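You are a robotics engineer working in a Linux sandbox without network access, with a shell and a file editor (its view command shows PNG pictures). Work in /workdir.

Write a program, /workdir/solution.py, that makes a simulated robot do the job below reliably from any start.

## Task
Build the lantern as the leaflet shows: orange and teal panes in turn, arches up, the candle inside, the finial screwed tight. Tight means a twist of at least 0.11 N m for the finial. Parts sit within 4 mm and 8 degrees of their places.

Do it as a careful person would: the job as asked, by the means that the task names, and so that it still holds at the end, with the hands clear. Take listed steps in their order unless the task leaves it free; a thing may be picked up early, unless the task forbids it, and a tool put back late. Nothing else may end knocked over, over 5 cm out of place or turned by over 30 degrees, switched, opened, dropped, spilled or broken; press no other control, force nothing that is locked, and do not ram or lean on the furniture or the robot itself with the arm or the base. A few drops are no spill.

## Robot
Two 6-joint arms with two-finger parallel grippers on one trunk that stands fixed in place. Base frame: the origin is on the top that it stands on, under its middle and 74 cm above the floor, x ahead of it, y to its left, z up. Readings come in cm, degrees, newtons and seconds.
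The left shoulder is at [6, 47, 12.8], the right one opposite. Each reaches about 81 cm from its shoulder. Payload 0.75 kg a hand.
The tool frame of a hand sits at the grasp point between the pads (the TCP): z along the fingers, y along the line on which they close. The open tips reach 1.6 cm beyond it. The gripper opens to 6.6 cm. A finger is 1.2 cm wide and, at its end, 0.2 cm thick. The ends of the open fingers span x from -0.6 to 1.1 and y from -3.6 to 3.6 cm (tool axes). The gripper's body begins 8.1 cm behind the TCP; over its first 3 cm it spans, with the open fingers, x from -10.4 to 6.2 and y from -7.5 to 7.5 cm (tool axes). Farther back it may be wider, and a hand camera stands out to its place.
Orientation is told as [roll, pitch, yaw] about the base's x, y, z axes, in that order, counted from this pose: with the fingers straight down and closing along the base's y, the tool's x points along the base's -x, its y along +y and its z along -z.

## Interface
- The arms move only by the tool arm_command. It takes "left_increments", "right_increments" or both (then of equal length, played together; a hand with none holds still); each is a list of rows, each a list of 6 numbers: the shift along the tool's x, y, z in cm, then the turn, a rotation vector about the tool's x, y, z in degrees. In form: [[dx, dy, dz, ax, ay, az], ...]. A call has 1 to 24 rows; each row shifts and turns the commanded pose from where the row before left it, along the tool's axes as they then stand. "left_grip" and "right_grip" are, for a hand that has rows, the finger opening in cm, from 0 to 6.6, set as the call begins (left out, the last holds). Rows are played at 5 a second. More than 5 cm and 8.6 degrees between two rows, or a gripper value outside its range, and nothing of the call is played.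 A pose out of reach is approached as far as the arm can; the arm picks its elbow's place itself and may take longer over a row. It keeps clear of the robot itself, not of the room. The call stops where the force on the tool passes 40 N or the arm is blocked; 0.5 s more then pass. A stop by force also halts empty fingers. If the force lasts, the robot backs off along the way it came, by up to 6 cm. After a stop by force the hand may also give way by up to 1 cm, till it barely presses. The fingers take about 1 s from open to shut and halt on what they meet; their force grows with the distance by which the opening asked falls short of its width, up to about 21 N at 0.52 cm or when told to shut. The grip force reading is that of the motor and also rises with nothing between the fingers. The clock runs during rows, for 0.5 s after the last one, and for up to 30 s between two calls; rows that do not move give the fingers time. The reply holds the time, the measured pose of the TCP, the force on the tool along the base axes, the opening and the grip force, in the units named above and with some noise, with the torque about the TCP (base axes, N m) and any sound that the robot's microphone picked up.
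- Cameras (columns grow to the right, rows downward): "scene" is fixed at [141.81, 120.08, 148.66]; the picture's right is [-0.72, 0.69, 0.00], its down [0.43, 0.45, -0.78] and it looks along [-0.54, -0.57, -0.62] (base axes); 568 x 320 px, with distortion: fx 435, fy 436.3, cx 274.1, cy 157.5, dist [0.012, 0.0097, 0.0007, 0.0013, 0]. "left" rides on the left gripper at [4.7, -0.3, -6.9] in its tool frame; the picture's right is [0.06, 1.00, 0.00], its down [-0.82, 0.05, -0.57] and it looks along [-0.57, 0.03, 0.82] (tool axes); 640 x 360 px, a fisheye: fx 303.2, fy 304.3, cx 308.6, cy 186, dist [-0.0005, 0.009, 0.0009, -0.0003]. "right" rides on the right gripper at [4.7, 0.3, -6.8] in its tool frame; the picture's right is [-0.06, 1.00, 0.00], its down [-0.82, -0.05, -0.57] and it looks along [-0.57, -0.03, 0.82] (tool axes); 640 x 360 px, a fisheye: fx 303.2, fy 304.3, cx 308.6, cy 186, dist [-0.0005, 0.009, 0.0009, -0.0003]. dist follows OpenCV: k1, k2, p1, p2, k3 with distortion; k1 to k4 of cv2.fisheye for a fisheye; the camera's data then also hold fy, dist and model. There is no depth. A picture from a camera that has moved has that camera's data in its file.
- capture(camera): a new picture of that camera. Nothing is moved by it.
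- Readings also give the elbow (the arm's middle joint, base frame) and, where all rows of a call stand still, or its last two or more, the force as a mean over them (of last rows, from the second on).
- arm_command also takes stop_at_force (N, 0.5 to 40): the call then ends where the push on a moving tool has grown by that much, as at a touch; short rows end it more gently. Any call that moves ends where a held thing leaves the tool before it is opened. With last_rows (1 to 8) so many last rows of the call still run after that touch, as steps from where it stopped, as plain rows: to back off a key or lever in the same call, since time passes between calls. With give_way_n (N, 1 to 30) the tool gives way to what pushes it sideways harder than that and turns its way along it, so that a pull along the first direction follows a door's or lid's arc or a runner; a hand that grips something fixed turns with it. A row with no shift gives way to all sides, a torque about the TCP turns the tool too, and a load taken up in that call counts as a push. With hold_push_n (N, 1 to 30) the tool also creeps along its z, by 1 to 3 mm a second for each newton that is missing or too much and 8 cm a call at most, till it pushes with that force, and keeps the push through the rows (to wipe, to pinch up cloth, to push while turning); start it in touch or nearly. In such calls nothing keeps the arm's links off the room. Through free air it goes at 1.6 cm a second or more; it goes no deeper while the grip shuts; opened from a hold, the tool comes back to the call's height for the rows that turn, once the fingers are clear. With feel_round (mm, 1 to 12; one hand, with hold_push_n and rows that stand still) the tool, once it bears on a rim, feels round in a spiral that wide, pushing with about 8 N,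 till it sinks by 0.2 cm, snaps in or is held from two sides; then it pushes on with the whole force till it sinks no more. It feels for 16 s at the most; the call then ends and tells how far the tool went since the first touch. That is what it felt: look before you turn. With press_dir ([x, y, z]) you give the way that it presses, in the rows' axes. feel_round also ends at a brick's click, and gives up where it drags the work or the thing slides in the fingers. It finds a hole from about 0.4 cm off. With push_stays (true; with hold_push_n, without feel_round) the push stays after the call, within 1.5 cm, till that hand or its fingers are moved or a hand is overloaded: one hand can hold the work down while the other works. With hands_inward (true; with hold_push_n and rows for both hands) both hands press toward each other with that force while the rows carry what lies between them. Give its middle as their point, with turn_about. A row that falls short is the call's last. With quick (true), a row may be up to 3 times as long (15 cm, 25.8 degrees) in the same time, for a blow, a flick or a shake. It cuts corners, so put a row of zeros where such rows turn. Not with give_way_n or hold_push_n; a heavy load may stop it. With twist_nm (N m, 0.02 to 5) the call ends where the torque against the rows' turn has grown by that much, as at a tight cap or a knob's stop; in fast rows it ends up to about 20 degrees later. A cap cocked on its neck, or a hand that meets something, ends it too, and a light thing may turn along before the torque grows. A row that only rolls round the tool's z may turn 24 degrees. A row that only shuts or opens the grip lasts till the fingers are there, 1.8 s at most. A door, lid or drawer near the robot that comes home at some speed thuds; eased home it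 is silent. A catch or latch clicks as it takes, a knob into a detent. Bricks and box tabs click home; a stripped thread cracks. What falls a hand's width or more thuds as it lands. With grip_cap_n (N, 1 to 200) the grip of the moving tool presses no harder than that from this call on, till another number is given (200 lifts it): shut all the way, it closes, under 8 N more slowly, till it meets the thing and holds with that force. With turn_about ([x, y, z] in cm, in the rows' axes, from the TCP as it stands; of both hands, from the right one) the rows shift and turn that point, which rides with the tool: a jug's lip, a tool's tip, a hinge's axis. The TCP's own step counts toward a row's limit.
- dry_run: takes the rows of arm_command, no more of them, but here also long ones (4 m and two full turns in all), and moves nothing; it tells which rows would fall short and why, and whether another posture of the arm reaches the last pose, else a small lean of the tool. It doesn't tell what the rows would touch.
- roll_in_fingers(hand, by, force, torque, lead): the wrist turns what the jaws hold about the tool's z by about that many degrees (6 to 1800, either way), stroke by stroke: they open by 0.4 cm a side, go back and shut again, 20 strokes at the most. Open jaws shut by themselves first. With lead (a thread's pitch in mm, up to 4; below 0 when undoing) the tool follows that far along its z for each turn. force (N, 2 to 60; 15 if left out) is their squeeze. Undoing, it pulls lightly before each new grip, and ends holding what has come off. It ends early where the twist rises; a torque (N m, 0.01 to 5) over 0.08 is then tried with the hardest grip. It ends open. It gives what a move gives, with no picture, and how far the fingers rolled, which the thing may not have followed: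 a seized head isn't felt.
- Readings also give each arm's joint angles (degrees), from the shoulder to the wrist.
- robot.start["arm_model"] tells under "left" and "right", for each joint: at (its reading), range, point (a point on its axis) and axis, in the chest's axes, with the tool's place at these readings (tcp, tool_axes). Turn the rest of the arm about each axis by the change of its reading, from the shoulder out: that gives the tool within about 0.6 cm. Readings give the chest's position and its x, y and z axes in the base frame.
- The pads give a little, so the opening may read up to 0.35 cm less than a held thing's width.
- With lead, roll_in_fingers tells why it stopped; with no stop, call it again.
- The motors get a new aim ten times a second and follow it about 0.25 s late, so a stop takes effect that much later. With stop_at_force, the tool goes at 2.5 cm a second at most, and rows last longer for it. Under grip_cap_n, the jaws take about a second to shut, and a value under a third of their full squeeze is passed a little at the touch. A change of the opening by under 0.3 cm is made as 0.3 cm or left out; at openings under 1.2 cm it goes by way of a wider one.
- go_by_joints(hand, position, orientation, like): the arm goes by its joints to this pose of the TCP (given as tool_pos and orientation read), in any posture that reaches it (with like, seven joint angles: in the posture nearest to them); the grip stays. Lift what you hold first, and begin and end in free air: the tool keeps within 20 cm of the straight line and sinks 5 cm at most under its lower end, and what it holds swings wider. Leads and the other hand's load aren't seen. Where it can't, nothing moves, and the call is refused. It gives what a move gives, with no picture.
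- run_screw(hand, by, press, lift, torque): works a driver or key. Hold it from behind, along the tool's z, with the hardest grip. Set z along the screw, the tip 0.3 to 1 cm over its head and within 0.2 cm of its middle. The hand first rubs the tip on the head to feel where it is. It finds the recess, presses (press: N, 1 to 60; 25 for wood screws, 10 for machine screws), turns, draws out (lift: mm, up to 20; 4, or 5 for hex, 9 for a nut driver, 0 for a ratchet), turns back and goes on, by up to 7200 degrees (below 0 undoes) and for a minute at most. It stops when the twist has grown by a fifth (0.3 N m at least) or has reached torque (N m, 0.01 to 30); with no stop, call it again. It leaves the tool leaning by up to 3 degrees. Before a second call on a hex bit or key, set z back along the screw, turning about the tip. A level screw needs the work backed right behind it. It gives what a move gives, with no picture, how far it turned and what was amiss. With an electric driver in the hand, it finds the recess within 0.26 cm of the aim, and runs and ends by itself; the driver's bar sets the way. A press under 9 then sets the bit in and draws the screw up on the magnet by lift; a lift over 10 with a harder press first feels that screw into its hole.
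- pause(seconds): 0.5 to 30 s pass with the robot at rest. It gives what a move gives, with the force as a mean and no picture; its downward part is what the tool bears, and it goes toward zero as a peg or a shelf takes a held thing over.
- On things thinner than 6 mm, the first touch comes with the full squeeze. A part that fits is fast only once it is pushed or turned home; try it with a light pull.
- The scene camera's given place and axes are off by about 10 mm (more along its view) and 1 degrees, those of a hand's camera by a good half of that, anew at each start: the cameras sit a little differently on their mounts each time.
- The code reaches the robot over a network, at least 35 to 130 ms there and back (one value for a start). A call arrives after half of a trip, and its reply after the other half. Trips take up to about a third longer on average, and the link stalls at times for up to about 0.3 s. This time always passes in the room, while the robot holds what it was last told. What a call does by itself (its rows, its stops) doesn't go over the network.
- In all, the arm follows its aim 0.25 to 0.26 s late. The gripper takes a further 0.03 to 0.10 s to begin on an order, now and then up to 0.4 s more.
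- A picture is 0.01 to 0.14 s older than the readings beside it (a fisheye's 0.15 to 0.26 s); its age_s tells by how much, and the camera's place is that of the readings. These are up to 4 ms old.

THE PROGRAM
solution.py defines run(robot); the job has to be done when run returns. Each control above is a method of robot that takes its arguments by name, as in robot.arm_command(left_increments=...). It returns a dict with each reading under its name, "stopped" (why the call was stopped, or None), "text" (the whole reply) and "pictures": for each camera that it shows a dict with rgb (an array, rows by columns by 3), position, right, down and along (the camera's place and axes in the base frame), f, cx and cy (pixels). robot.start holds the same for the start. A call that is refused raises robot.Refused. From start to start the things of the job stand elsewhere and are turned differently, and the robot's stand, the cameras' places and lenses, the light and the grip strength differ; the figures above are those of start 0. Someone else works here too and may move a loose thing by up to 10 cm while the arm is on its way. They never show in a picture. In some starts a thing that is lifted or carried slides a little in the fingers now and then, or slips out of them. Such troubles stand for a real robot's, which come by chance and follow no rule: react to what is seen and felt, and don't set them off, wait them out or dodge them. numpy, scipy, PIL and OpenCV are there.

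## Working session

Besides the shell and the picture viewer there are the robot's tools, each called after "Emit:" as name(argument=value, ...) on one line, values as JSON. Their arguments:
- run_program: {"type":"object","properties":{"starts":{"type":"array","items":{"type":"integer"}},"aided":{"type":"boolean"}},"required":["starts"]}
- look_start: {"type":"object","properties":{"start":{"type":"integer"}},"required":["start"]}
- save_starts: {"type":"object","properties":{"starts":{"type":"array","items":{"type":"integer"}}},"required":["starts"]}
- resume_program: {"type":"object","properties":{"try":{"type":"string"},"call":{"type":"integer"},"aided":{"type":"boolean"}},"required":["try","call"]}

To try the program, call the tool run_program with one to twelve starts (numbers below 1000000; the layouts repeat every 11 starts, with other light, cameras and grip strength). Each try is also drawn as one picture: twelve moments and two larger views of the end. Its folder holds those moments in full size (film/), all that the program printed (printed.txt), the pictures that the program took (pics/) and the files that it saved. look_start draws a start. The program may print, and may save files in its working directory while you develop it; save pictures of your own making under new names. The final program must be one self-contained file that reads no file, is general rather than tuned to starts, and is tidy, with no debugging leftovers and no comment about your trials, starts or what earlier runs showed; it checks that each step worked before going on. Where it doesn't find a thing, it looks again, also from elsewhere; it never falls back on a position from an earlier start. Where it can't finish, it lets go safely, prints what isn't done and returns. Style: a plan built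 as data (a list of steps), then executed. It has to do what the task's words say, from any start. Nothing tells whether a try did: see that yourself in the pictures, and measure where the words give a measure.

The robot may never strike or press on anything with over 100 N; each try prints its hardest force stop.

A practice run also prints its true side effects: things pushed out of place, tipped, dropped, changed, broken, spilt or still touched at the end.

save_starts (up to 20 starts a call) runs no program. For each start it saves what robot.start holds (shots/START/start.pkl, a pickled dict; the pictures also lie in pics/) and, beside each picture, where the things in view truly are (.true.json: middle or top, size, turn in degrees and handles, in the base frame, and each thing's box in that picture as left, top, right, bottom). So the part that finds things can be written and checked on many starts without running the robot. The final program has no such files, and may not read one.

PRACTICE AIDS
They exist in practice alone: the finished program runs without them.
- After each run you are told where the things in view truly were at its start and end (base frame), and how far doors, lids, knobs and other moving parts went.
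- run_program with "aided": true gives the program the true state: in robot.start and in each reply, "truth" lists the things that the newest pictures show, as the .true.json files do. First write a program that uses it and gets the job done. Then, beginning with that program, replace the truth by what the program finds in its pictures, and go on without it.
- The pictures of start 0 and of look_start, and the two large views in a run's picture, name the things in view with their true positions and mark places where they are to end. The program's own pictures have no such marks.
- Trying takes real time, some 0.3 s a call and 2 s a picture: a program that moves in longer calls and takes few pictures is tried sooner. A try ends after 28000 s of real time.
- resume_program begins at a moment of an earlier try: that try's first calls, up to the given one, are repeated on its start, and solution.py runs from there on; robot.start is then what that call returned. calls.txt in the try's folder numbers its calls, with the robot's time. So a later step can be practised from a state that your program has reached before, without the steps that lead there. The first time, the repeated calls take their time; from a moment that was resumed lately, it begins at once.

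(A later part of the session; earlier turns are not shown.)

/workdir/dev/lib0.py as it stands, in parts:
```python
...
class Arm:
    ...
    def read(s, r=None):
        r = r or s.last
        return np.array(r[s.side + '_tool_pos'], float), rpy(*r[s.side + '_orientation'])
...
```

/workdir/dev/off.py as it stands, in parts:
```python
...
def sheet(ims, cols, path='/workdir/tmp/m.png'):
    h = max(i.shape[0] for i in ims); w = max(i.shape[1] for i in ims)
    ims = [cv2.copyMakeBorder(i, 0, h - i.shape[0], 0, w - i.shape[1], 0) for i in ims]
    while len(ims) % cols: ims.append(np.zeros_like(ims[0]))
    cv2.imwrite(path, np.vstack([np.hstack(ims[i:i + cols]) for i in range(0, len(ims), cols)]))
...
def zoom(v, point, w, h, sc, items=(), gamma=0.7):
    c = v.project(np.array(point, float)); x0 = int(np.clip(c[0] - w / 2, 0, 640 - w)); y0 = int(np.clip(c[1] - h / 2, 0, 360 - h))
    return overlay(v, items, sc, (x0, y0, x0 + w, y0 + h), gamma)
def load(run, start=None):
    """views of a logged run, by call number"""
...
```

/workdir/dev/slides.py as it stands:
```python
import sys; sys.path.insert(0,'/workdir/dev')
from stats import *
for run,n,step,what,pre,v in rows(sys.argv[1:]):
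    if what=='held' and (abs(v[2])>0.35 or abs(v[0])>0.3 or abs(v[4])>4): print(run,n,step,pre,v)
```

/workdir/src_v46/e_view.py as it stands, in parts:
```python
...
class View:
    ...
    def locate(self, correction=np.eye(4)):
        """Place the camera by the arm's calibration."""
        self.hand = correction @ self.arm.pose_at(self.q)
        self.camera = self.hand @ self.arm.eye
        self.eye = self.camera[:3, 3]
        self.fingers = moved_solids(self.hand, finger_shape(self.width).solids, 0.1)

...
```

Emit:
run_program(starts=[292,296,300,295,288,291], aided=true)

```text
start 292: the program ran to its end; ended at 1362 s after 756 calls; force stops 0; side effects: none; picture: runs/048_start292/film.png
truly, at the start (base frame, cm): lantern base middle [15.9, -3.9, 1.3], turned 75.0 degrees; lantern post middle [23.1, -33.7, 7.1], turned 164.0 degrees; orange pane middle [19.7, 10.2, 5.9], turned 179.0 degrees; lantern post middle [24.5, -28.8, 7.1], turned 164.0 degrees; orange pane middle [19.8, 13.8, 5.9], turned 179.0 degrees; lantern post middle [25.8, -24.0, 7.1], turned 164.0 degrees; orange pane middle [19.8, 17.4, 5.9], turned 179.0 degrees; lantern post middle [18.3, -32.3, 7.1], turned 164.0 degrees; teal pane middle [19.9, 21.0, 5.9], turned 179.0 degrees; lantern post middle [19.7, -27.5, 7.1], turned 164.0 degrees; teal pane middle [19.9, 24.6, 5.9], turned 179.0 degrees; lantern post middle [21.0, -22.7, 7.1], turned 164.0 degrees; teal pane middle [20.0, 28.2, 5.9], turned 179.0 degrees; battery candle middle [11.0, -25.3, 3.9], turned 58.0 degrees; lantern roof middle [5.4, 21.7, 4.1], turned 93.0 degrees; finial middle [1.5, -27.3, 1.9], turned 85.0 degrees
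truly, at the end (base frame, cm): lantern base middle [16.0, -0.7, 1.3], turned 104.0 degrees; lantern post middle [11.4, -5.2, 7.3], turned -136.0 degrees; orange pane middle [17.5, 4.8, 8.0], turned 164.0 degrees; lantern post middle [14.4, 5.6, 7.3], turned -135.0 degrees; orange pane middle [19.8, -4.7, 8.0], turned -136.0 degrees; lantern post middle [17.6, -6.9, 7.3], turned 164.0 degrees; lantern post middle [22.3, -2.4, 7.3], turned -136.0 degrees; teal pane middle [14.4, -6.0, 8.0], turned -16.0 degrees; lantern post middle [20.7, 3.9, 7.3], turned 164.0 degrees; teal pane middle [21.5, 0.7, 8.0], turned -75.0 degrees; lantern roof middle [15.9, -0.6, 16.7], turned 44.0 degrees; finial middle [15.9, -0.6, 21.8], turned -125.0 degrees; post block middle [22.0, -28.2, 1.2], turned 74.0 degrees; pane rack middle [19.8, 19.8, 1.1], turned 90.0 degrees
DONE []

start 296: the program ran to its end; ended at 1338 s after 723 calls; force stops 0; side effects: none; picture: runs/048_start296/film.png
truly, at the start (base frame, cm): lantern base middle [19.6, -4.1, 1.3], turned 71.0 degrees; lantern post middle [23.3, -34.6, 7.1], turned 143.0 degrees; orange pane middle [23.6, 11.7, 5.9], turned 167.0 degrees; lantern post middle [26.3, -30.6, 7.1], turned 143.0 degrees; orange pane middle [24.4, 15.2, 5.9], turned 167.0 degrees; lantern post middle [29.3, -26.6, 7.1], turned 143.0 degrees; orange pane middle [25.2, 18.8, 5.9], turned 167.0 degrees; lantern post middle [19.3, -31.6, 7.1], turned 143.0 degrees; teal pane middle [26.0, 22.3, 5.9], turned 167.0 degrees; lantern post middle [22.3, -27.6, 7.1], turned 143.0 degrees; teal pane middle [26.9, 25.8, 5.9], turned 167.0 degrees; lantern post middle [25.3, -23.6, 7.1], turned 143.0 degrees; teal pane middle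 [27.7, 29.3, 5.9], turned 167.0 degrees; battery candle middle [4.7, -21.3, 3.9], turned 83.0 degrees; lantern roof middle [3.0, 21.2, 4.1], turned 87.0 degrees; finial middle [12.9, -33.4, 1.9], turned 98.0 degrees
truly, at the end (base frame, cm): lantern base middle [18.0, 1.1, 1.3], turned 44.0 degrees; lantern post middle [13.5, -3.3, 7.3], turned -136.0 degrees; orange pane middle [23.4, 2.4, 8.0], turned 104.0 degrees; lantern post middle [16.4, 7.4, 7.3], turned -16.0 degrees; orange pane middle [16.5, -4.2, 8.0], turned -17.0 degrees; lantern post middle [19.6, -5.2, 7.3], turned 164.0 degrees; teal pane middle [19.5, 6.5, 8.0], turned 164.0 degrees; lantern post middle [24.2, -0.6, 7.3], turned -135.0 degrees; lantern post middle [22.7, 5.6, 7.3], turned 164.0 degrees; teal pane middle [21.8, -2.9, 8.0], turned 45.0 degrees; lantern roof middle [17.8, 1.1, 16.7], turned 104.0 degrees; finial middle [17.8, 1.1, 21.8], turned -73.0 degrees; post block middle [24.2, -29.2, 1.2], turned 53.0 degrees; pane rack middle [25.6, 20.5, 1.1], turned 77.0 degrees
DONE ["589  STOPPED stopped in row 4 (right hand): the force on the tool changed by as much as was asked; the commanded pose now lies on the row's line, as far along as the tool got"]

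start 300: the program ran to its end; ended at 1367 s after 714 calls; force stops 0; side effects: none; picture: runs/048_start300/film.png
truly, at the start (base frame, cm): lantern base middle [15.0, 4.0, 1.3], turned -89.0 degrees; lantern post middle [3.9, 28.4, 7.1], turned 17.0 degrees; orange pane middle [4.3, -9.8, 5.9], turned -14.0 degrees; lantern post middle [5.4, 23.6, 7.1], turned 17.0 degrees; orange pane middle [3.4, -13.3, 5.9], turned -14.0 degrees; lantern post middle [6.8, 18.9, 7.1], turned 17.0 degrees; orange pane middle [2.6, -16.8, 5.9], turned -14.0 degrees; lantern post middle [8.7, 29.9, 7.1], turned 17.0 degrees; teal pane middle [1.7, -20.2, 5.9], turned -14.0 degrees; lantern post middle [10.1, 25.1, 7.1], turned 17.0 degrees; teal pane middle [0.8, -23.7, 5.9], turned -14.0 degrees; lantern post middle [11.6, 20.3, 7.1], turned 17.0 degrees; teal pane middle [-0.1, -27.2, 5.9], turned -14.0 degrees; battery candle middle [26.6, 23.1, 3.9], turned -78.0 degrees; lantern roof middle [30.1, -23.0, 4.1], turned -69.0 degrees; finial middle [33.1, 26.1, 1.9], turned -107.0 degrees
truly, at the end (base frame, cm): lantern base middle [16.4, -1.0, 1.3], turned -104.0 degrees; lantern post middle [11.7, 3.5, 7.3], turned 16.0 degrees; orange pane middle [20.3, 2.9, 8.0], turned -44.0 degrees; lantern post middle [10.1, -2.8, 7.3], turned 76.0 degrees; orange pane middle [11.0, 0.4, 8.0], turned -104.0 degrees; lantern post middle [14.8, -7.3, 7.3], turned -105.0 degrees; orange pane middle [17.9, -6.4, 8.0], turned -165.0 degrees; lantern post middle [17.9, 5.3, 7.3], turned 76.0 degrees; teal pane middle [14.9, 4.3, 8.0], turned -164.0 degrees; lantern post middle [22.6, 0.8, 7.3], turned 16.0 degrees; teal pane middle [12.5, -5.1, 8.0],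 turned 135.0 degrees; lantern post middle [21.0, -5.5, 7.3], turned -45.0 degrees; teal pane middle [21.8, -2.5, 8.0], turned 76.0 degrees; lantern roof middle [16.5, -1.0, 16.7], turned -44.0 degrees; finial middle [16.5, -1.0, 21.8], turned 13.0 degrees; post block middle [7.8, 24.5, 1.2], turned -73.0 degrees
DONE []

start 295: the program ran to its end; ended at 1289 s after 726 calls; force stops 0; side effects: none; picture: runs/048_start295/film.png
truly, at the start (base frame, cm): lantern base middle [15.0, -5.7, 1.3], turned 92.0 degrees; lantern post middle [25.4, -36.9, 7.1], turned -149.0 degrees; orange pane middle [22.1, 10.9, 5.9], turned 161.0 degrees; lantern post middle [22.8, -32.6, 7.1], turned -149.0 degrees; orange pane middle [23.3, 14.3, 5.9], turned 161.0 degrees; lantern post middle [20.3, -28.3, 7.1], turned -149.0 degrees; orange pane middle [24.5, 17.7, 5.9], turned 161.0 degrees; lantern post middle [21.1, -39.5, 7.1], turned -149.0 degrees; teal pane middle [25.6, 21.1, 5.9], turned 161.0 degrees; lantern post middle [18.5, -35.2, 7.1], turned -149.0 degrees; teal pane middle [26.8, 24.5, 5.9], turned 161.0 degrees; lantern post middle [16.0, -30.9, 7.1], turned -149.0 degrees; teal pane middle [28.0, 27.9, 5.9], turned 161.0 degrees; battery candle middle [7.4, -24.5, 3.9], turned 98.0 degrees; lantern roof middle [7.7, 15.3, 4.1], turned 94.0 degrees; finial middle [2.2, -33.6, 1.9], turned 126.0 degrees
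truly, at the end (base frame, cm): lantern base middle [16.9, 1.1, 1.3], turned 92.0 degrees; lantern post middle [11.2, 4.2, 7.3], turned -89.0 degrees; orange pane middle [19.6, 6.0, 8.0], turned 151.0 degrees; lantern post middle [22.4, 4.5, 7.3], turned -88.0 degrees; lantern post middle [16.7, 7.6, 7.3], turned 92.0 degrees; orange pane middle [19.8, -3.7, 8.0], turned 31.0 degrees; lantern post middle [17.1, -5.4, 7.3], turned -89.0 degrees; teal pane middle [14.0, 5.9, 8.0], turned 31.0 degrees; lantern post middle [11.4, -2.3, 7.3], turned -29.0 degrees; teal pane middle [14.2, -3.9, 8.0], turned 151.0 degrees; lantern post middle [22.6, -2.0, 7.3], turned -148.0 degrees; teal pane middle [22.5, 1.2, 8.0], turned 91.0 degrees; lantern roof middle [16.9, 1.1, 16.7], turned 91.0 degrees; finial middle [16.9, 1.1, 21.8], turned -106.0 degrees; post block middle [20.7, -33.9, 1.2], turned 121.0 degrees; pane rack middle [25.1, 19.4, 1.1], turned 71.0 degrees
DONE ["543  STOPPED stopped in row 4 (right hand): the force on the tool changed by as much as was asked; the commanded pose now lies on the row's line, as far along as the tool got"]

start 288: the program ran to its end; ended at 1737 s after 893 calls; force stops 0; side effects: lantern roof is still touched; picture: runs/048_start288/film.png
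truly, at the start (base frame, cm): lantern base middle [14.7, -7.2, 1.3], turned 86.0 degrees; lantern post middle [26.0, -33.0, 7.1], turned 151.0 degrees; orange pane middle [24.3, 11.5, 5.9], turned 158.0 degrees; lantern post middle [28.5, -28.6, 7.1], turned 151.0 degrees; orange pane middle [25.7, 14.8, 5.9], turned 158.0 degrees; lantern post middle [30.9, -24.3, 7.1], turned 151.0 degrees; orange pane middle [27.0, 18.2, 5.9], turned 158.0 degrees; lantern post middle [21.7, -30.6, 7.1], turned 151.0 degrees; teal pane middle [28.4, 21.5, 5.9], turned 158.0 degrees; lantern post middle [24.1, -26.2, 7.1], turned 151.0 degrees; teal pane middle [29.7, 24.8, 5.9], turned 158.0 degrees; lantern post middle [26.5, -21.8, 7.1], turned 151.0 degrees; teal pane middle [31.0, 28.2, 5.9], turned 158.0 degrees; battery candle middle [-1.7, -14.9, 3.9], turned 78.0 degrees; lantern roof middle [2.3, 24.1, 4.1], turned 77.0 degrees; finial middle [4.9, -30.7, 1.9], turned 99.0 degrees
truly, at the end (base frame, cm): lantern base middle [16.9, 1.0, 1.3], turned 105.0 degrees; lantern post middle [12.4, -3.5, 7.3], turned -135.0 degrees; orange pane middle [18.4, 6.5, 8.0], turned 164.0 degrees; lantern post middle [10.9, 2.7, 7.3], turned 165.0 degrees; orange pane middle [11.7, -0.3, 8.0], turned 104.0 degrees; lantern post middle [15.3, 7.4, 7.3], turned 105.0 degrees; orange pane middle [20.9, -2.9, 8.0], turned -135.0 degrees; lantern post middle [18.6, -5.3, 7.3], turned 165.0 degrees; teal pane middle [13.1, 5.1, 8.1], turned 47.0 degrees; lantern post middle [23.2, -0.6, 7.3], turned -135.0 degrees; teal pane middle [15.6, -4.4, 8.0], turned 164.0 degrees; lantern post middle [21.5, 5.6, 7.3], turned 165.0 degrees; teal pane middle [22.3, 2.6, 8.0], turned 105.0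 degrees; battery candle middle [16.9, 1.0, 4.7], turned 62.0 degrees; lantern roof middle [5.7, -0.8, 9.3], turned 125.0 degrees; finial middle [1.2, -7.8, 1.4], turned 32.0 degrees
['555-- the finial'] ~~~~~~~^^^^^^^^^^^^^
  File "solution.py", line 1176, in right_there
    self.seek(thing)
    ~~~~~~~~~^^^^^^^
  File "solution.py", line 1154, in seek
    raise Trouble("the %s is not to be seen" % thing.name)
<run_path>.Trouble: the finial is not to be seen

start 291: the program ran to its end; ended at 2012 s after 971 calls; force stops 0; side effects: none; picture: runs/048_start291/film.png
truly, at the start (base frame, cm): lantern base middle [17.7, 3.1, 1.3], turned -123.0 degrees; lantern post middle [2.1, 32.4, 7.1], turned -6.0 degrees; orange pane middle [4.8, -15.0, 5.9], turned -12.0 degrees; lantern post middle [1.6, 27.4, 7.1], turned -6.0 degrees; orange pane middle [4.1, -18.6, 5.9], turned -12.0 degrees; lantern post middle [1.1, 22.4, 7.1], turned -6.0 degrees; orange pane middle [3.3, -22.1, 5.9], turned -12.0 degrees; lantern post middle [7.1, 31.9, 7.1], turned -6.0 degrees; teal pane middle [2.6, -25.6, 5.9], turned -12.0 degrees; lantern post middle [6.6, 26.9, 7.1], turned -6.0 degrees; teal pane middle [1.8, -29.1, 5.9], turned -12.0 degrees; lantern post middle [6.1, 21.9, 7.1], turned -6.0 degrees; teal pane middle [1.1, -32.6, 5.9], turned -12.0 degrees; battery candle middle [30.8, 23.3, 3.9], turned -96.0 degrees; lantern roof middle [23.0, -20.0, 4.1], turned -82.0 degrees; finial middle [13.6, 33.4, 1.9], turned -66.0 degrees
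truly, at the end (base frame, cm): lantern base middle [17.2, -1.4, 1.3], turned -108.0 degrees; lantern post middle [12.9, 3.6, 7.3], turned 12.0 degrees; orange pane middle [16.0, 4.2, 8.0], turned 11.0 degrees; lantern post middle [10.9, -2.7, 7.3], turned 72.0 degrees; orange pane middle [13.0, -5.1, 8.0], turned -48.0 degrees; lantern post middle [15.2, -7.6, 7.3], turned 12.0 degrees; orange pane middle [22.5, -3.2, 8.0], turned 72.0 degrees; lantern post middle [19.2, 4.8, 7.3], turned -48.0 degrees; teal pane middle [11.9, 0.3, 8.0], turned 72.0 degrees; lantern post middle [23.6, 0.1, 7.3], turned -108.0 degrees; teal pane middle [18.3, -6.9, 8.0], turned -168.0 degrees; lantern post middle [21.6, -6.2, 7.3], turned -168.0 degrees; teal pane middle [21.4, 2.4, 8.0], turned 133.0 degrees; lantern roof middle [16.9, -1.9, 17.3], turned -49.0 degrees; finial middle [16.8, -2.3, 22.4], turned 60.0 degrees; post block middle [4.1, 27.2, 1.2], turned -96.0 degrees
['762-- straighten the roof']      ~~~~~~~~~^^^^^^^^^^^^
  File "solution.py", line 1804, in perform
    return step(self, *arguments)
  File "solution.py", line 1786, in straighten_roof
    raise Trouble("the roof does not sit straight")
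<run_path>.Trouble: the roof does not sit straight
```

```bash
cd /workdir; awk '/-- the finial/,0' runs/048_start288/notes.txt | grep -v " find " | cut -c1-120 | awk '/^[0-9]+    /{printf "%s ", $3; next} {print}' | head -70
```

```text
555-- the finial
555  grasp 0.4 5 105
558  sight finial 0.86 90 [ 0.22 -0.16  0.14  0.31 -0.15  0.  ]
561  width 2.58 [ 0.17 -0.06  0.15 -0.07  0.33  0.07]
562  STOPPED stopped in row 24 (right hand): the held thing left the tool; the commanded pose is now the measured one
562  TROUBLE the finial has left the hand and is not in its place
574  locate finial 0.68 [ 23.49 -35.94]
574  grasp 6.5 0 60
575  grasp 6.5 0 60
579  sight finial 0.31 23 [ 1.67  1.61  0.53 -0.04 -0.1   0.  ]
589  locate finial 0.59 [ 1.39 -6.64]
589  TROUBLE there is no way to reach the finial
589  grasp 16.3 20 300
594  sight finial 0.36 32 [-0.22 -0.34 -0.32 -0.2  -0.07  0.  ]
605  locate finial 0.65 [ 23.87 -36.12]
605  grasp 3.2 -10 60
609  sight finial 0.23 16 [ 1.25  1.84  0.46  0.02 -0.01  0.  ]
619  locate finial 0.55 [ 1.15 -6.83]
619  grasp 16.1 20 300
624  sight finial 0.41 35 [ 0.04 -0.13 -0.3  -0.08  0.08  0.  ]
635  locate finial 0.64 [ 24.14 -36.19]
635  grasp 3.6 -10 60
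639  sight finial 0.33 10 [ 1.92  1.71  0.    0.17 -0.03 -0.  ]
649  locate finial 0.57 [ 1.19 -6.87]
649  grasp 14.9 20 300
654  sight finial 0.34 30 [ 0.   -0.05 -0.2   0.09 -0.    0.  ]
665  locate finial 0.51 [ 1.19 -6.87]
677  locate finial 0.31 [ 1.19 -6.87]
690  locate finial 0.56 [ 25.7 -20. ]
690  grasp 5.4 0 300
694  sight finial 0.43 12 [ 0.98 -0.06 -0.17  0.11  0.1   0.  ]
705  locate finial 0.63 [ 24.03 -36.22]
705  grasp 3.2 -10 60
709  sight finial 0.53 16 [ 1.9   1.88 -0.17  0.15  0.03 -0.  ]
719  locate finial 0.57 [ 1.12 -6.73]
719  TROUBLE the finial could not be taken
719  grasp 18.2 20 300
724  sight finial 0.36 31 [ 0.04 -0.24 -0.37 -0.24  0.09 -0.  ]
735  locate finial 0.59 [ 1.14 -6.74]
735  grasp 17.7 20 300
740  sight finial 0.38 33 [ 0.03 -0.2  -0.2  -0.15  0.06 -0.  ]
751  locate finial 0.57 [ 1.2  -6.73]
751  grasp 17.3 20 300
756  sight finial 0.32 28 [-0.09 -0.04 -0.15  0.12 -0.08 -0.  ]
767  locate finial 0.57 [ 0.97 -6.66]
767  grasp 19.3 15 270
771  sight finial 0.42 39 [ 0.09 -0.22 -0.24  0.06  0.22 -0.  ]
782  locate finial 0.65 [ 24.21 -36.29]
782  grasp 3.0 -10 60
786  sight finial 0.23 14 [ 1.84  1.75  0.13  0.09 -0.05 -0.  ]
796  locate finial 0.56 [ 1.17 -6.75]
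796  grasp 17.1 20 300
801  sight finial 0.31 26 [-0.06 -0.12 -0.26 -0.18  0.08  0.  ]
812  locate finial 0.55 [ 1.17 -6.75]
824  locate finial 0.34 [ 1.17 -6.75]
837  locate finial 0.58 [ 8.92 -4.84]
837  grasp 80.2 30 255
841  sight finial 0.1 8 [ 0.05  0.01  0.07  0.06 -0.08  0.  ]
852  locate finial 0.55 [ 8.92 -4.84]
864  locate finial 0.33 [ 8.92 -4.84]
877  locate finial 0.5 [ 8.92 -4.84]
890  locate finial 0.43 [ 8.92 -4.84]
890  TROUBLE the finial is not to be seen
890Traceback (most recent call last):
  File "solution.py", line 1919, in go_on
    try: b.perform(step, args)
         ~~~~~~~~~^^^^^^^^^^^^
  File "solution.py", line 1804, in perform
    return step(self, *arguments)
  File "solution.py", line 1690, in add_finial
```

```bash
cd /workdir && awk '/-- the finial/,0' runs/048_start291/notes.txt | grep -v " find " | cut -c1-120 | awk '/^[0-9]+    /{printf "%s ", $3; next} {print}' | head -70
```

```text
586-- the finial
586  grasp 0.6 5 345
587  grasp 0.7 5 0
588  grasp 0.9 5 330
589  grasp 1.6 10 330
593  sight finial 0.74 77 [ 0.12 -0.14 -0.04 -0.02  0.02 -0.  ]
596  width 2.55 [ 0.05  0.09  0.06 -0.09 -0.04  0.03]
598  sink 0.7 [ 0.02  0.13  0.7   0.11 -0.14  0.27] 
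602  grasp 0.8 0 315
605  sight finial 0.9 89 [ 0.08  0.08 -0.02 -0.29 -0.15 -0.  ]
609  width 2.44 [-0.03  0.03  0.01 -0.18 -0.1   0.04]
612  watch 1.76 [ 32. -10.  22.] 69
615  sight base 0.79 122 [-0.12  0.22 -0.12  0.87  0.34 -0.33]
616  anchor 0.77 586 [ 0.3  -0.27  0.08 -1.11 -0.61  0.53]
616  held 0.67 93 [-0.04  0.02  0.14  0.1   0.29  0.22] near 0.67
616  hover [-0.03  0.17  2.04 -0.81  0.15  0.59]
621  settled [ 0.04 -0.04  1.01 -0.19 -0.38  0.08]
622  sink 0.5 [ 0.04 -0.04  0.73 -0.12  0.12  0.05] 
623  sight base 0.77 102 [-0.03  0.02  0.05  0.08  0.13 -0.01]
624  anchor 0.76 558 [ 0.35 -0.23  0.05 -1.13 -0.72  0.39]
624  held 0.64 87 [ 0.01  0.01 -0.01  0.03  0.19  0.08] near 0.64
624  on stud [ 0.04 -0.02  0.67 -0.11  0.21  0.14]
637  stroke 0 2.59
648  stroke 1 2.55
659  stroke 2 2.59
671  stroke 3 2.63
682  stroke 4 2.55
693  stroke 5 2.59
704  stroke 6 2.59
705  STOPPED stopped in row 22 (left hand): the torque grew by the amount asked; the commanded pose is now the measured 
705  rises 0.04 83.5 0.01 S
0.03 0.13 0.12 0.09 0.09 0.08 0.18 0.16 0.17 0.15 0.15 0.17 0.17 0.17 0.19 0.18 0.2 -0.01 0.12 0.06 0.08 0.19 0.16 0.2 0.21 0.25 0.19 0.2 0.22 0.27 735  tight 7 -60.0
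739  sight base 0.52 102 [ 0.31 -0.23  0.58 -1.03 -2.44 -1.67]
740  anchor 0.58 419 [ 0.37 -0.24  0.21 -0.75 -1.23  0.34]
740  check 0.24 48 [-0.02 -0.05  1.61 -0.28  0.    0.  ]
740  check 0.28 22 [ 0.03 -0.07 -0.66  0.15  0.05 -0.  ]
745  watch 1471.46 [28. 10. 18.] 118
746  anchor 0.49 350 [ 0.13 -0.25  0.4  -0.9   0.16 -0.6 ]
746  check 0.25 28 [-0.09 -0.03  0.49 -0.03 -0.1  -0.  ]
751  watch 1471.46 [ 32. -10.  20.] 104
752  anchor 0.58 426 [ 0.16 -0.11 -0.08 -0.68 -0.78  0.43]
752  check 0.25 29 [ 0.04 -0.09  1.52  0.3   0.28 -0.  ]
756  watch 1471.46 [14. 14. 18.] 118
757  anchor 0.5 370 [ 0.13 -0.22 -0.08 -0.52 -0.12  0.87]
757  check 0.26 29 [ 0.04  0.09  0.64 -0.36 -0.13 -0.01]
760  watch 1406.49 [ 14. -16.  23.] 104
761  anchor 0.54 410 [ 0.23 -0.2  -0.05 -0.54 -1.   -0.26]
761  check 0.81 91 [ 0.11  0.18  0.37 -0.89 -0.57  0.  ]
== state 762 the finial t=1392
762-- straighten the roof
765  watch 7.68 [26. 11. 16.] 121
766  anchor 0.7 390 [ 0.12 -0.16  0.43 -0.63  0.68 -0.42]
766  roof 0.42 146 [-0.81  0.1   0.33 -0.34 -1.68  0.12]
768  watch 7.68 [ 28. -14.  18.] 108
769  anchor 0.79 411 [ 0.1  -0.3   0.19 -0.55 -0.79  0.03]
769  roof 0.41 132 [-0.26  0.33  0.27 -0.73 -1.65  3.41]
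769  error [-0.51  0.04  1.76] [-0.19 -0.47]
773  top 0.32 106 [-0.64  0.13  0.33 -0.38  0.76 -0.92]
777  watch 7.68 [26. 11. 16.] 121
778  anchor 0.72 416 [ 0.13 -0.2   0.4  -0.78  0.58 -0.34]
778  roof 0.42 147 [-0.91  0.08  0.31 -0.37 -1.97  0.35]
781  watch 7.68 [ 28. -14.  18.] 108
782  anchor 0.77 398 [ 0.11 -0.31  0.22 -0.4  -0.82 -0.01]
782  roof 0.43 146 [-0.33  0.13  0.21 -0.82 -2.38 -1.17]
782  error [-0.49 -0.03 -0.41] [-0.13 -0.48]
786  top 0.35 114 [-0.54  0.21  0.39 -0.23  0.15  0.62]
790  watch 7.68 [26. 11. 16.] 121
791  anchor 0.7 397 [ 0.12 -0.19  0.43 -0.77  0.61 -0.38]
791  roof 0.44 153 [-0.94  0.12  0.33 -0.28 -1.6   0.36]
794  watch 7.68 [ 28. -14.  18.] 108
```

```bash
cd /workdir && cat > tmp/t25.py <<'E'
exec(open('/workdir/dev/off.py').read())
run,s,a,b=map(int,sys.argv[1:5]); side=sys.argv[5]
L,V=load(run,s)
for n,name,kw,r in L['calls']:
    if a<=n<=b and name=='arm_command' and side+'_increments' in kw:
        print(n,len(kw[side+'_increments']),kw.get(side+'_grip',''),r[side+'_tool_pos'],r[side+'_orientation'][:2],r[side+'_joint angles'][-1],'F',r[side+'_wrist_force'],'T',r[side+'_torque'][2],r[side+'_gripper_width'], *[l for l in r['text'].split('\n') if 'sound' in l or 'heard' in l])
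E
python tmp/t25.py 48 291 693 738 left
```

```text
693 1 0.0 [17.39, -1.2, 21.74] [1.0, 0.3] 152.1 F [3.7, -15.7, 9.5] T 0.04 2.59
694 22  [17.46, -0.99, 21.77] [0.3, 1.2] 77.5 F [-2.2, 11.0, -0.8] T 0.06 2.59
695 22  [17.37, -1.12, 21.8] [-1.2, 0.3] 2.5 F [-0.1, -1.5, 1.3] T 0.05 2.59
696 22  [17.16, -1.17, 21.69] [-0.7, -1.1] -72.3 F [-1.8, 3.9, 0.4] T 0.08 2.59
697 22  [17.31, -1.08, 21.85] [0.8, -1.1] -147.4 F [-0.5, 1.9, 1.0] T 0.05 2.59
698 1  [17.35, -1.14, 21.76] [0.9, -1.0] -149.6 F [-1.1, 1.1, 0.0] T 0.03 2.59
699 1  [17.35, -1.14, 21.76] [0.9, -1.0] -149.6 F [-0.1, -2.1, 1.0] T 0.0 2.59
700 1 3.8 [17.3, -1.07, 21.96] [0.9, -1.1] -149.6 F [-2.9, 14.3, -6.1] T -0.02 3.81
701 24  [17.33, -1.05, 21.92] [-0.8, 1.0] 30.0 F [-1.7, 4.5, -2.5] T 0.0 3.81
702 16  [17.3, -1.14, 21.89] [1.2, 0.4] 149.8 F [-0.6, 5.9, -3.4] T -0.01 3.81
703 1  [17.39, -1.12, 21.89] [1.1, 0.2] 152.0 F [-0.2, 1.1, -0.5] T -0.04 3.81
704 1 0.0 [17.37, -1.13, 21.89] [1.2, 0.3] 152.0 F [0.7, -1.7, 2.6] T 0.04 2.59
705 22  [17.39, -1.01, 21.87] [0.4, 1.2] 83.5 F [-3.0, 13.5, -6.4] T 0.01 2.55
706 1  [17.39, -1.03, 21.87] [0.3, 1.2] 83.2 F [0.3, 1.0, -0.6] T 0.03 2.55
707 1  [17.39, -1.06, 21.86] [0.2, 1.2] 82.7 F [0.4, -7.1, 4.7] T 0.13 2.55
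708 1  [17.4, -0.99, 21.88] [0.3, 1.2] 82.1 F [-4.1, 14.3, -6.3] T 0.12 2.55
709 1  [17.42, -1.01, 21.88] [0.2, 1.2] 81.0 F [-0.6, 2.8, -0.4] T 0.09 2.55
710 1  [17.47, -1.12, 21.84] [-0.1, 1.2] 80.6 F [3.8, -16.8, 11.8] T 0.09 2.55
711 1  [17.48, -1.01, 21.87] [0.2, 1.1] 80.0 F [-2.2, 9.8, -5.0] T 0.08 2.55
712 1  [17.47, -1.0, 21.87] [0.2, 1.1] 79.4 F [-3.1, 13.1, -5.2] T 0.18 2.55
713 1  [17.47, -1.08, 21.85] [0.0, 1.1] 78.4 F [0.6, -2.4, 1.6] T 0.16 2.55
714 1  [17.46, -1.07, 21.85] [0.0, 1.1] 77.9 F [0.2, -1.1, -0.4] T 0.17 2.55
715 1  [17.46, -1.07, 21.85] [-0.1, 1.2] 76.9 F [1.6, -4.7, 2.5] T 0.15 2.55
716 1  [17.46, -1.07, 21.85] [-0.1, 1.2] 76.3 F [0.7, -4.6, 2.7] T 0.15 2.55
717 1  [17.46, -1.01, 21.86] [0.1, 1.2] 75.3 F [-1.7, 6.9, -4.0] T 0.17 2.55
718 1  [17.46, -1.1, 21.86] [-0.1, 1.2] 74.7 F [2.4, -5.9, 3.5] T 0.17 2.55
719 1  [17.47, -1.01, 21.87] [0.1, 1.2] 73.7 F [-3.2, 10.2, -7.5] T 0.17 2.55
720 1  [17.48, -1.03, 21.87] [0.0, 1.1] 73.3 F [1.3, -6.0, 4.1] T 0.19 2.55
721 1  [17.47, -1.0, 21.89] [0.1, 1.2] 72.2 F [-3.9, 13.3, -9.1] T 0.18 2.55
722 1  [17.47, -1.03, 21.88] [0.0, 1.2] 71.4 F [1.7, -6.3, 2.7] T 0.2 2.55
723 1  [17.47, -1.05, 21.79] [-0.1, 1.2] 69.6 F [3.2, -11.5, 7.8] T -0.01 2.44
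724 1  [17.46, -1.05, 21.79] [-0.1, 1.2] 69.2 F [-0.4, 1.1, -1.5] T 0.12 2.44
725 1  [17.48, -0.97, 21.82] [0.0, 1.2] 68.6 F [-2.8, 10.0, -8.7] T 0.06 2.44
726 1  [17.47, -1.01, 21.83] [-0.1, 1.1] 67.8 F [1.6, -6.0, 2.3] T 0.08 2.44
727 1  [17.46, -0.98, 21.84] [0.0, 1.1] 67.4 F [-3.8, 14.8, -9.9] T 0.19 2.44
728 1  [17.47, -1.02, 21.84] [-0.1, 1.1] 66.6 F [0.6, -5.5, 2.9] T 0.16 2.44
729 1  [17.46, -1.02, 21.84] [-0.1, 1.1] 65.8 F [-4.9, 15.7, -10.6] T 0.2 2.44
730 1  [17.44, -1.04, 21.85] [-0.1, 1.1] 65.1 F [1.1, -6.0, 2.8] T 0.21 2.44
731 1  [17.44, -1.02, 21.84] [-0.1, 1.2] 64.3 F [-4.7, 16.0, -11.5] T 0.25 2.44
732 1  [17.44, -1.03, 21.84] [-0.1, 1.2] 63.6 F [1.2, -6.1, 2.3] T 0.19 2.44
733 1  [17.47, -1.07, 21.8] [-0.3, 1.1] 63.0 F [3.5, -17.2, 10.0] T 0.2 2.44
734 1  [17.46, -1.06, 21.81] [-0.3, 1.2] 62.0 F [-0.3, 2.2, -3.3] T 0.22 2.44
735 1  [17.46, -1.04, 21.81] [-0.3, 1.2] 61.4 F [-1.7, 6.9, -5.6] T 0.27 2.44
736 1  [17.47, -1.08, 21.8] [-0.4, 1.2] 61.7 F [3.0, -12.8, 7.9] T -0.04 2.44
737 1 4.6 [17.5, -0.96, 21.8] [-0.1, 1.3] 61.8 F [-2.6, 13.6, -8.2] T 0.03 4.62
738 5  [17.51, -0.99, 26.62] [-0.3, 1.4] 62.7 F [-3.6, 17.6, -8.7] T 0.05 4.62
```

```bash
cd /workdir && python - <<'E'
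exec(open('/workdir/dev/off.py').read())
L,V=load(48,291)
ims=[]
for n in (624,740,752,761,766,769):
    v=V[n]; v.locate()
    ims.append(zoom(v,[17.2,-1.4,15],140,120,3)[::-1,::-1])
sheet(ims,3)
E
```

```text
(no output)
```

View /workdir/tmp/m.png

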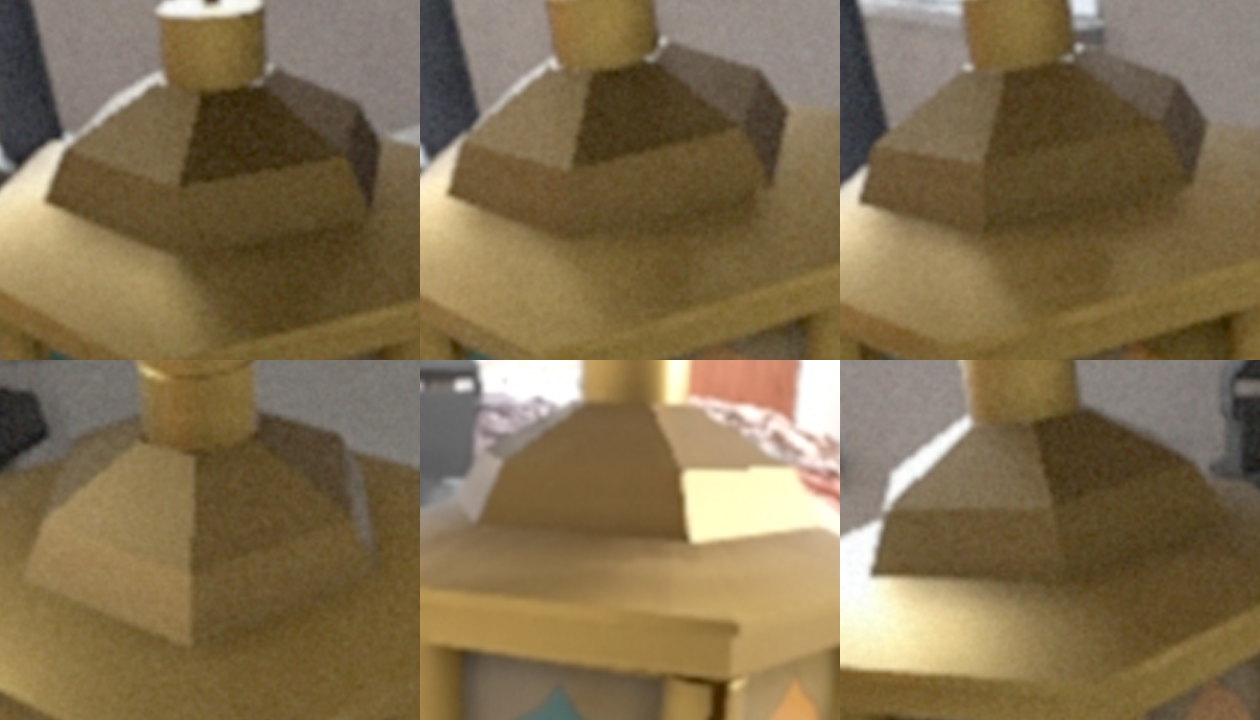

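```bash
cd /workdir && python - <<'E'
exec(open('/workdir/dev/off.py').read())
L,V=load(48,291)
ims=[]
for n in (624,740,757,769):
    v=V[n]; v.locate()
    ims.append(zoom(v,[17.2,-1.4,14],380,300,1.5)[::-1,::-1])
sheet(ims,2)
E
sed -n '/^class Shape/,$p' src/d_parts.py | head -5; grep -n "ROOF\b\|ROOF =\|COLLAR\|FINIAL" -A0 src/d_parts.py | cut -c1-220
```

```text
6:POST_HEIGHT, PEG, PANE_HEIGHT, COLLAR_TOP = 12.7, 1.8, 10.8, 7.41
--
56:    return shape.cone(1.5, 5.4, 1.5, COLLAR_TOP, 0.3, (False, True)).cone(0.3, COLLAR_TOP, 0.3, 8.1, 0.2, (False, True))
--
64:BASE, POST, CANDLE, ROOF, FINIAL = base_shape(), post_shape(), candle_shape(), roof_shape(), finial_shape()
```

View /workdir/tmp/m.png

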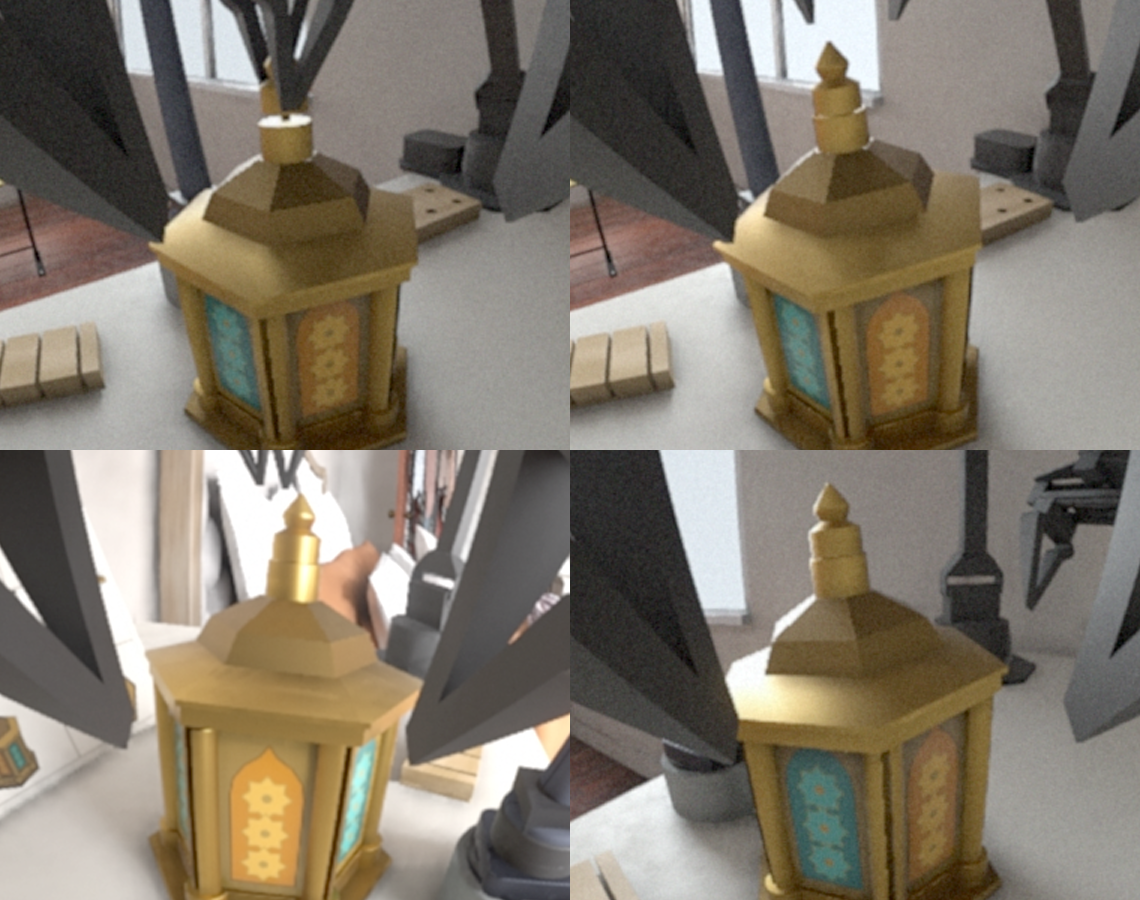

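```bash
cd /workdir && python dev/slides.py '048*'; python tmp/t25.py 48 288 556 563 right; python - <<'E'
exec(open('/workdir/dev/off.py').read())
L,V=load(48,288); last=None
for r in L['views']:
    if r['n']>555:
        t={x['name']:np.round(x['centre'],1).tolist() for x in r['truth'] or [] if x['name'] in('lantern roof','finial')}
        for k,v in t.items():
            if (last or {}).get(k)!=v: print(r['n'],k,v)
        last={**(last or {}),**t}
print([ (n,o[0][:90]) for n,o in L.get('odd',[]) if n>555 and not o[0].startswith(('all','Row','row','ok'))][:8])
ims=[V[558].rgb[::-1,::-1,::-1].copy()]
for n in (594,):
    v=V[n]; v.locate(); ims.append(v.rgb[::-1,::-1,::-1].copy())
sheet(ims,2)
E
```

```text
048_start288 86 candle [0.69, 129.0] [-0.    0.04 -1.   -0.08 -0.08  0.25]
048_start288 415 pane [0.83, 252.0] [ 0.09 -0.   -1.33 -0.22 -0.61  0.17]
048_start292 362 pane [0.62, 94.0] [-0.43 -0.03  0.36 -0.55  1.5   0.22]
048_start295 336 pane [0.81, 254.0] [ 0.05 -0.01 -0.45  0.29  0.25 -0.16]
048_start295 449 pane [0.91, 286.0] [-0.14 -0.05  0.47  0.34 -0.19 -0.01]
048_start296 519 pane [0.9, 272.0] [-0.26 -0.    0.42  0.04 -0.79  0.35]
557 24 4.6 [4.56, -31.31, 6.48] [2.1, 6.3] -8.2 F [-1.4, -0.1, 4.8] T -0.03 4.6
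559 5  [4.8, -31.38, 2.58] [1.8, 6.1] -8.3 F [-1.7, 1.3, 5.1] T -0.06 4.6
560 1  [4.84, -31.36, 1.95] [1.8, 6.3] -8.3 F [-0.7, 0.6, 4.5] T 0.03 4.6
561 1 0.0 [4.92, -31.46, 1.86] [2.1, 6.3] -8.8 F [-0.8, 1.6, 1.1] T 0.06 2.58
562 24  [1.88, -17.76, 5.07] [2.6, 7.3] -5.2 F [0.8, -7.4, -0.2] T -0.04 0.0 heard: thud
563 1  [1.88, -17.8, 5.09] [2.6, 7.5] -5.2 F [-0.3, -5.8, -1.1] T -0.06 0.0
558 lantern roof [16.8, 1.0, 16.7]
558 finial [4.9, -30.7, 1.9]
566 finial [1.2, -7.8, 1.4]
841 lantern roof [5.4, -0.8, 9.9]
844 lantern roof [5.8, -0.7, 9.4]
856 lantern roof [5.8, -0.7, 9.3]
881 lantern roof [5.7, -0.8, 9.3]
[(556, 'every row is in reach'), (562, 'heard: thud'), (575, 'every row is in reach'), (576, 'every row is in reach'), (590, 'every row is in reach'), (606, 'every row is in reach'), (620, 'every row is in reach'), (636, 'every row is in reach')]
```

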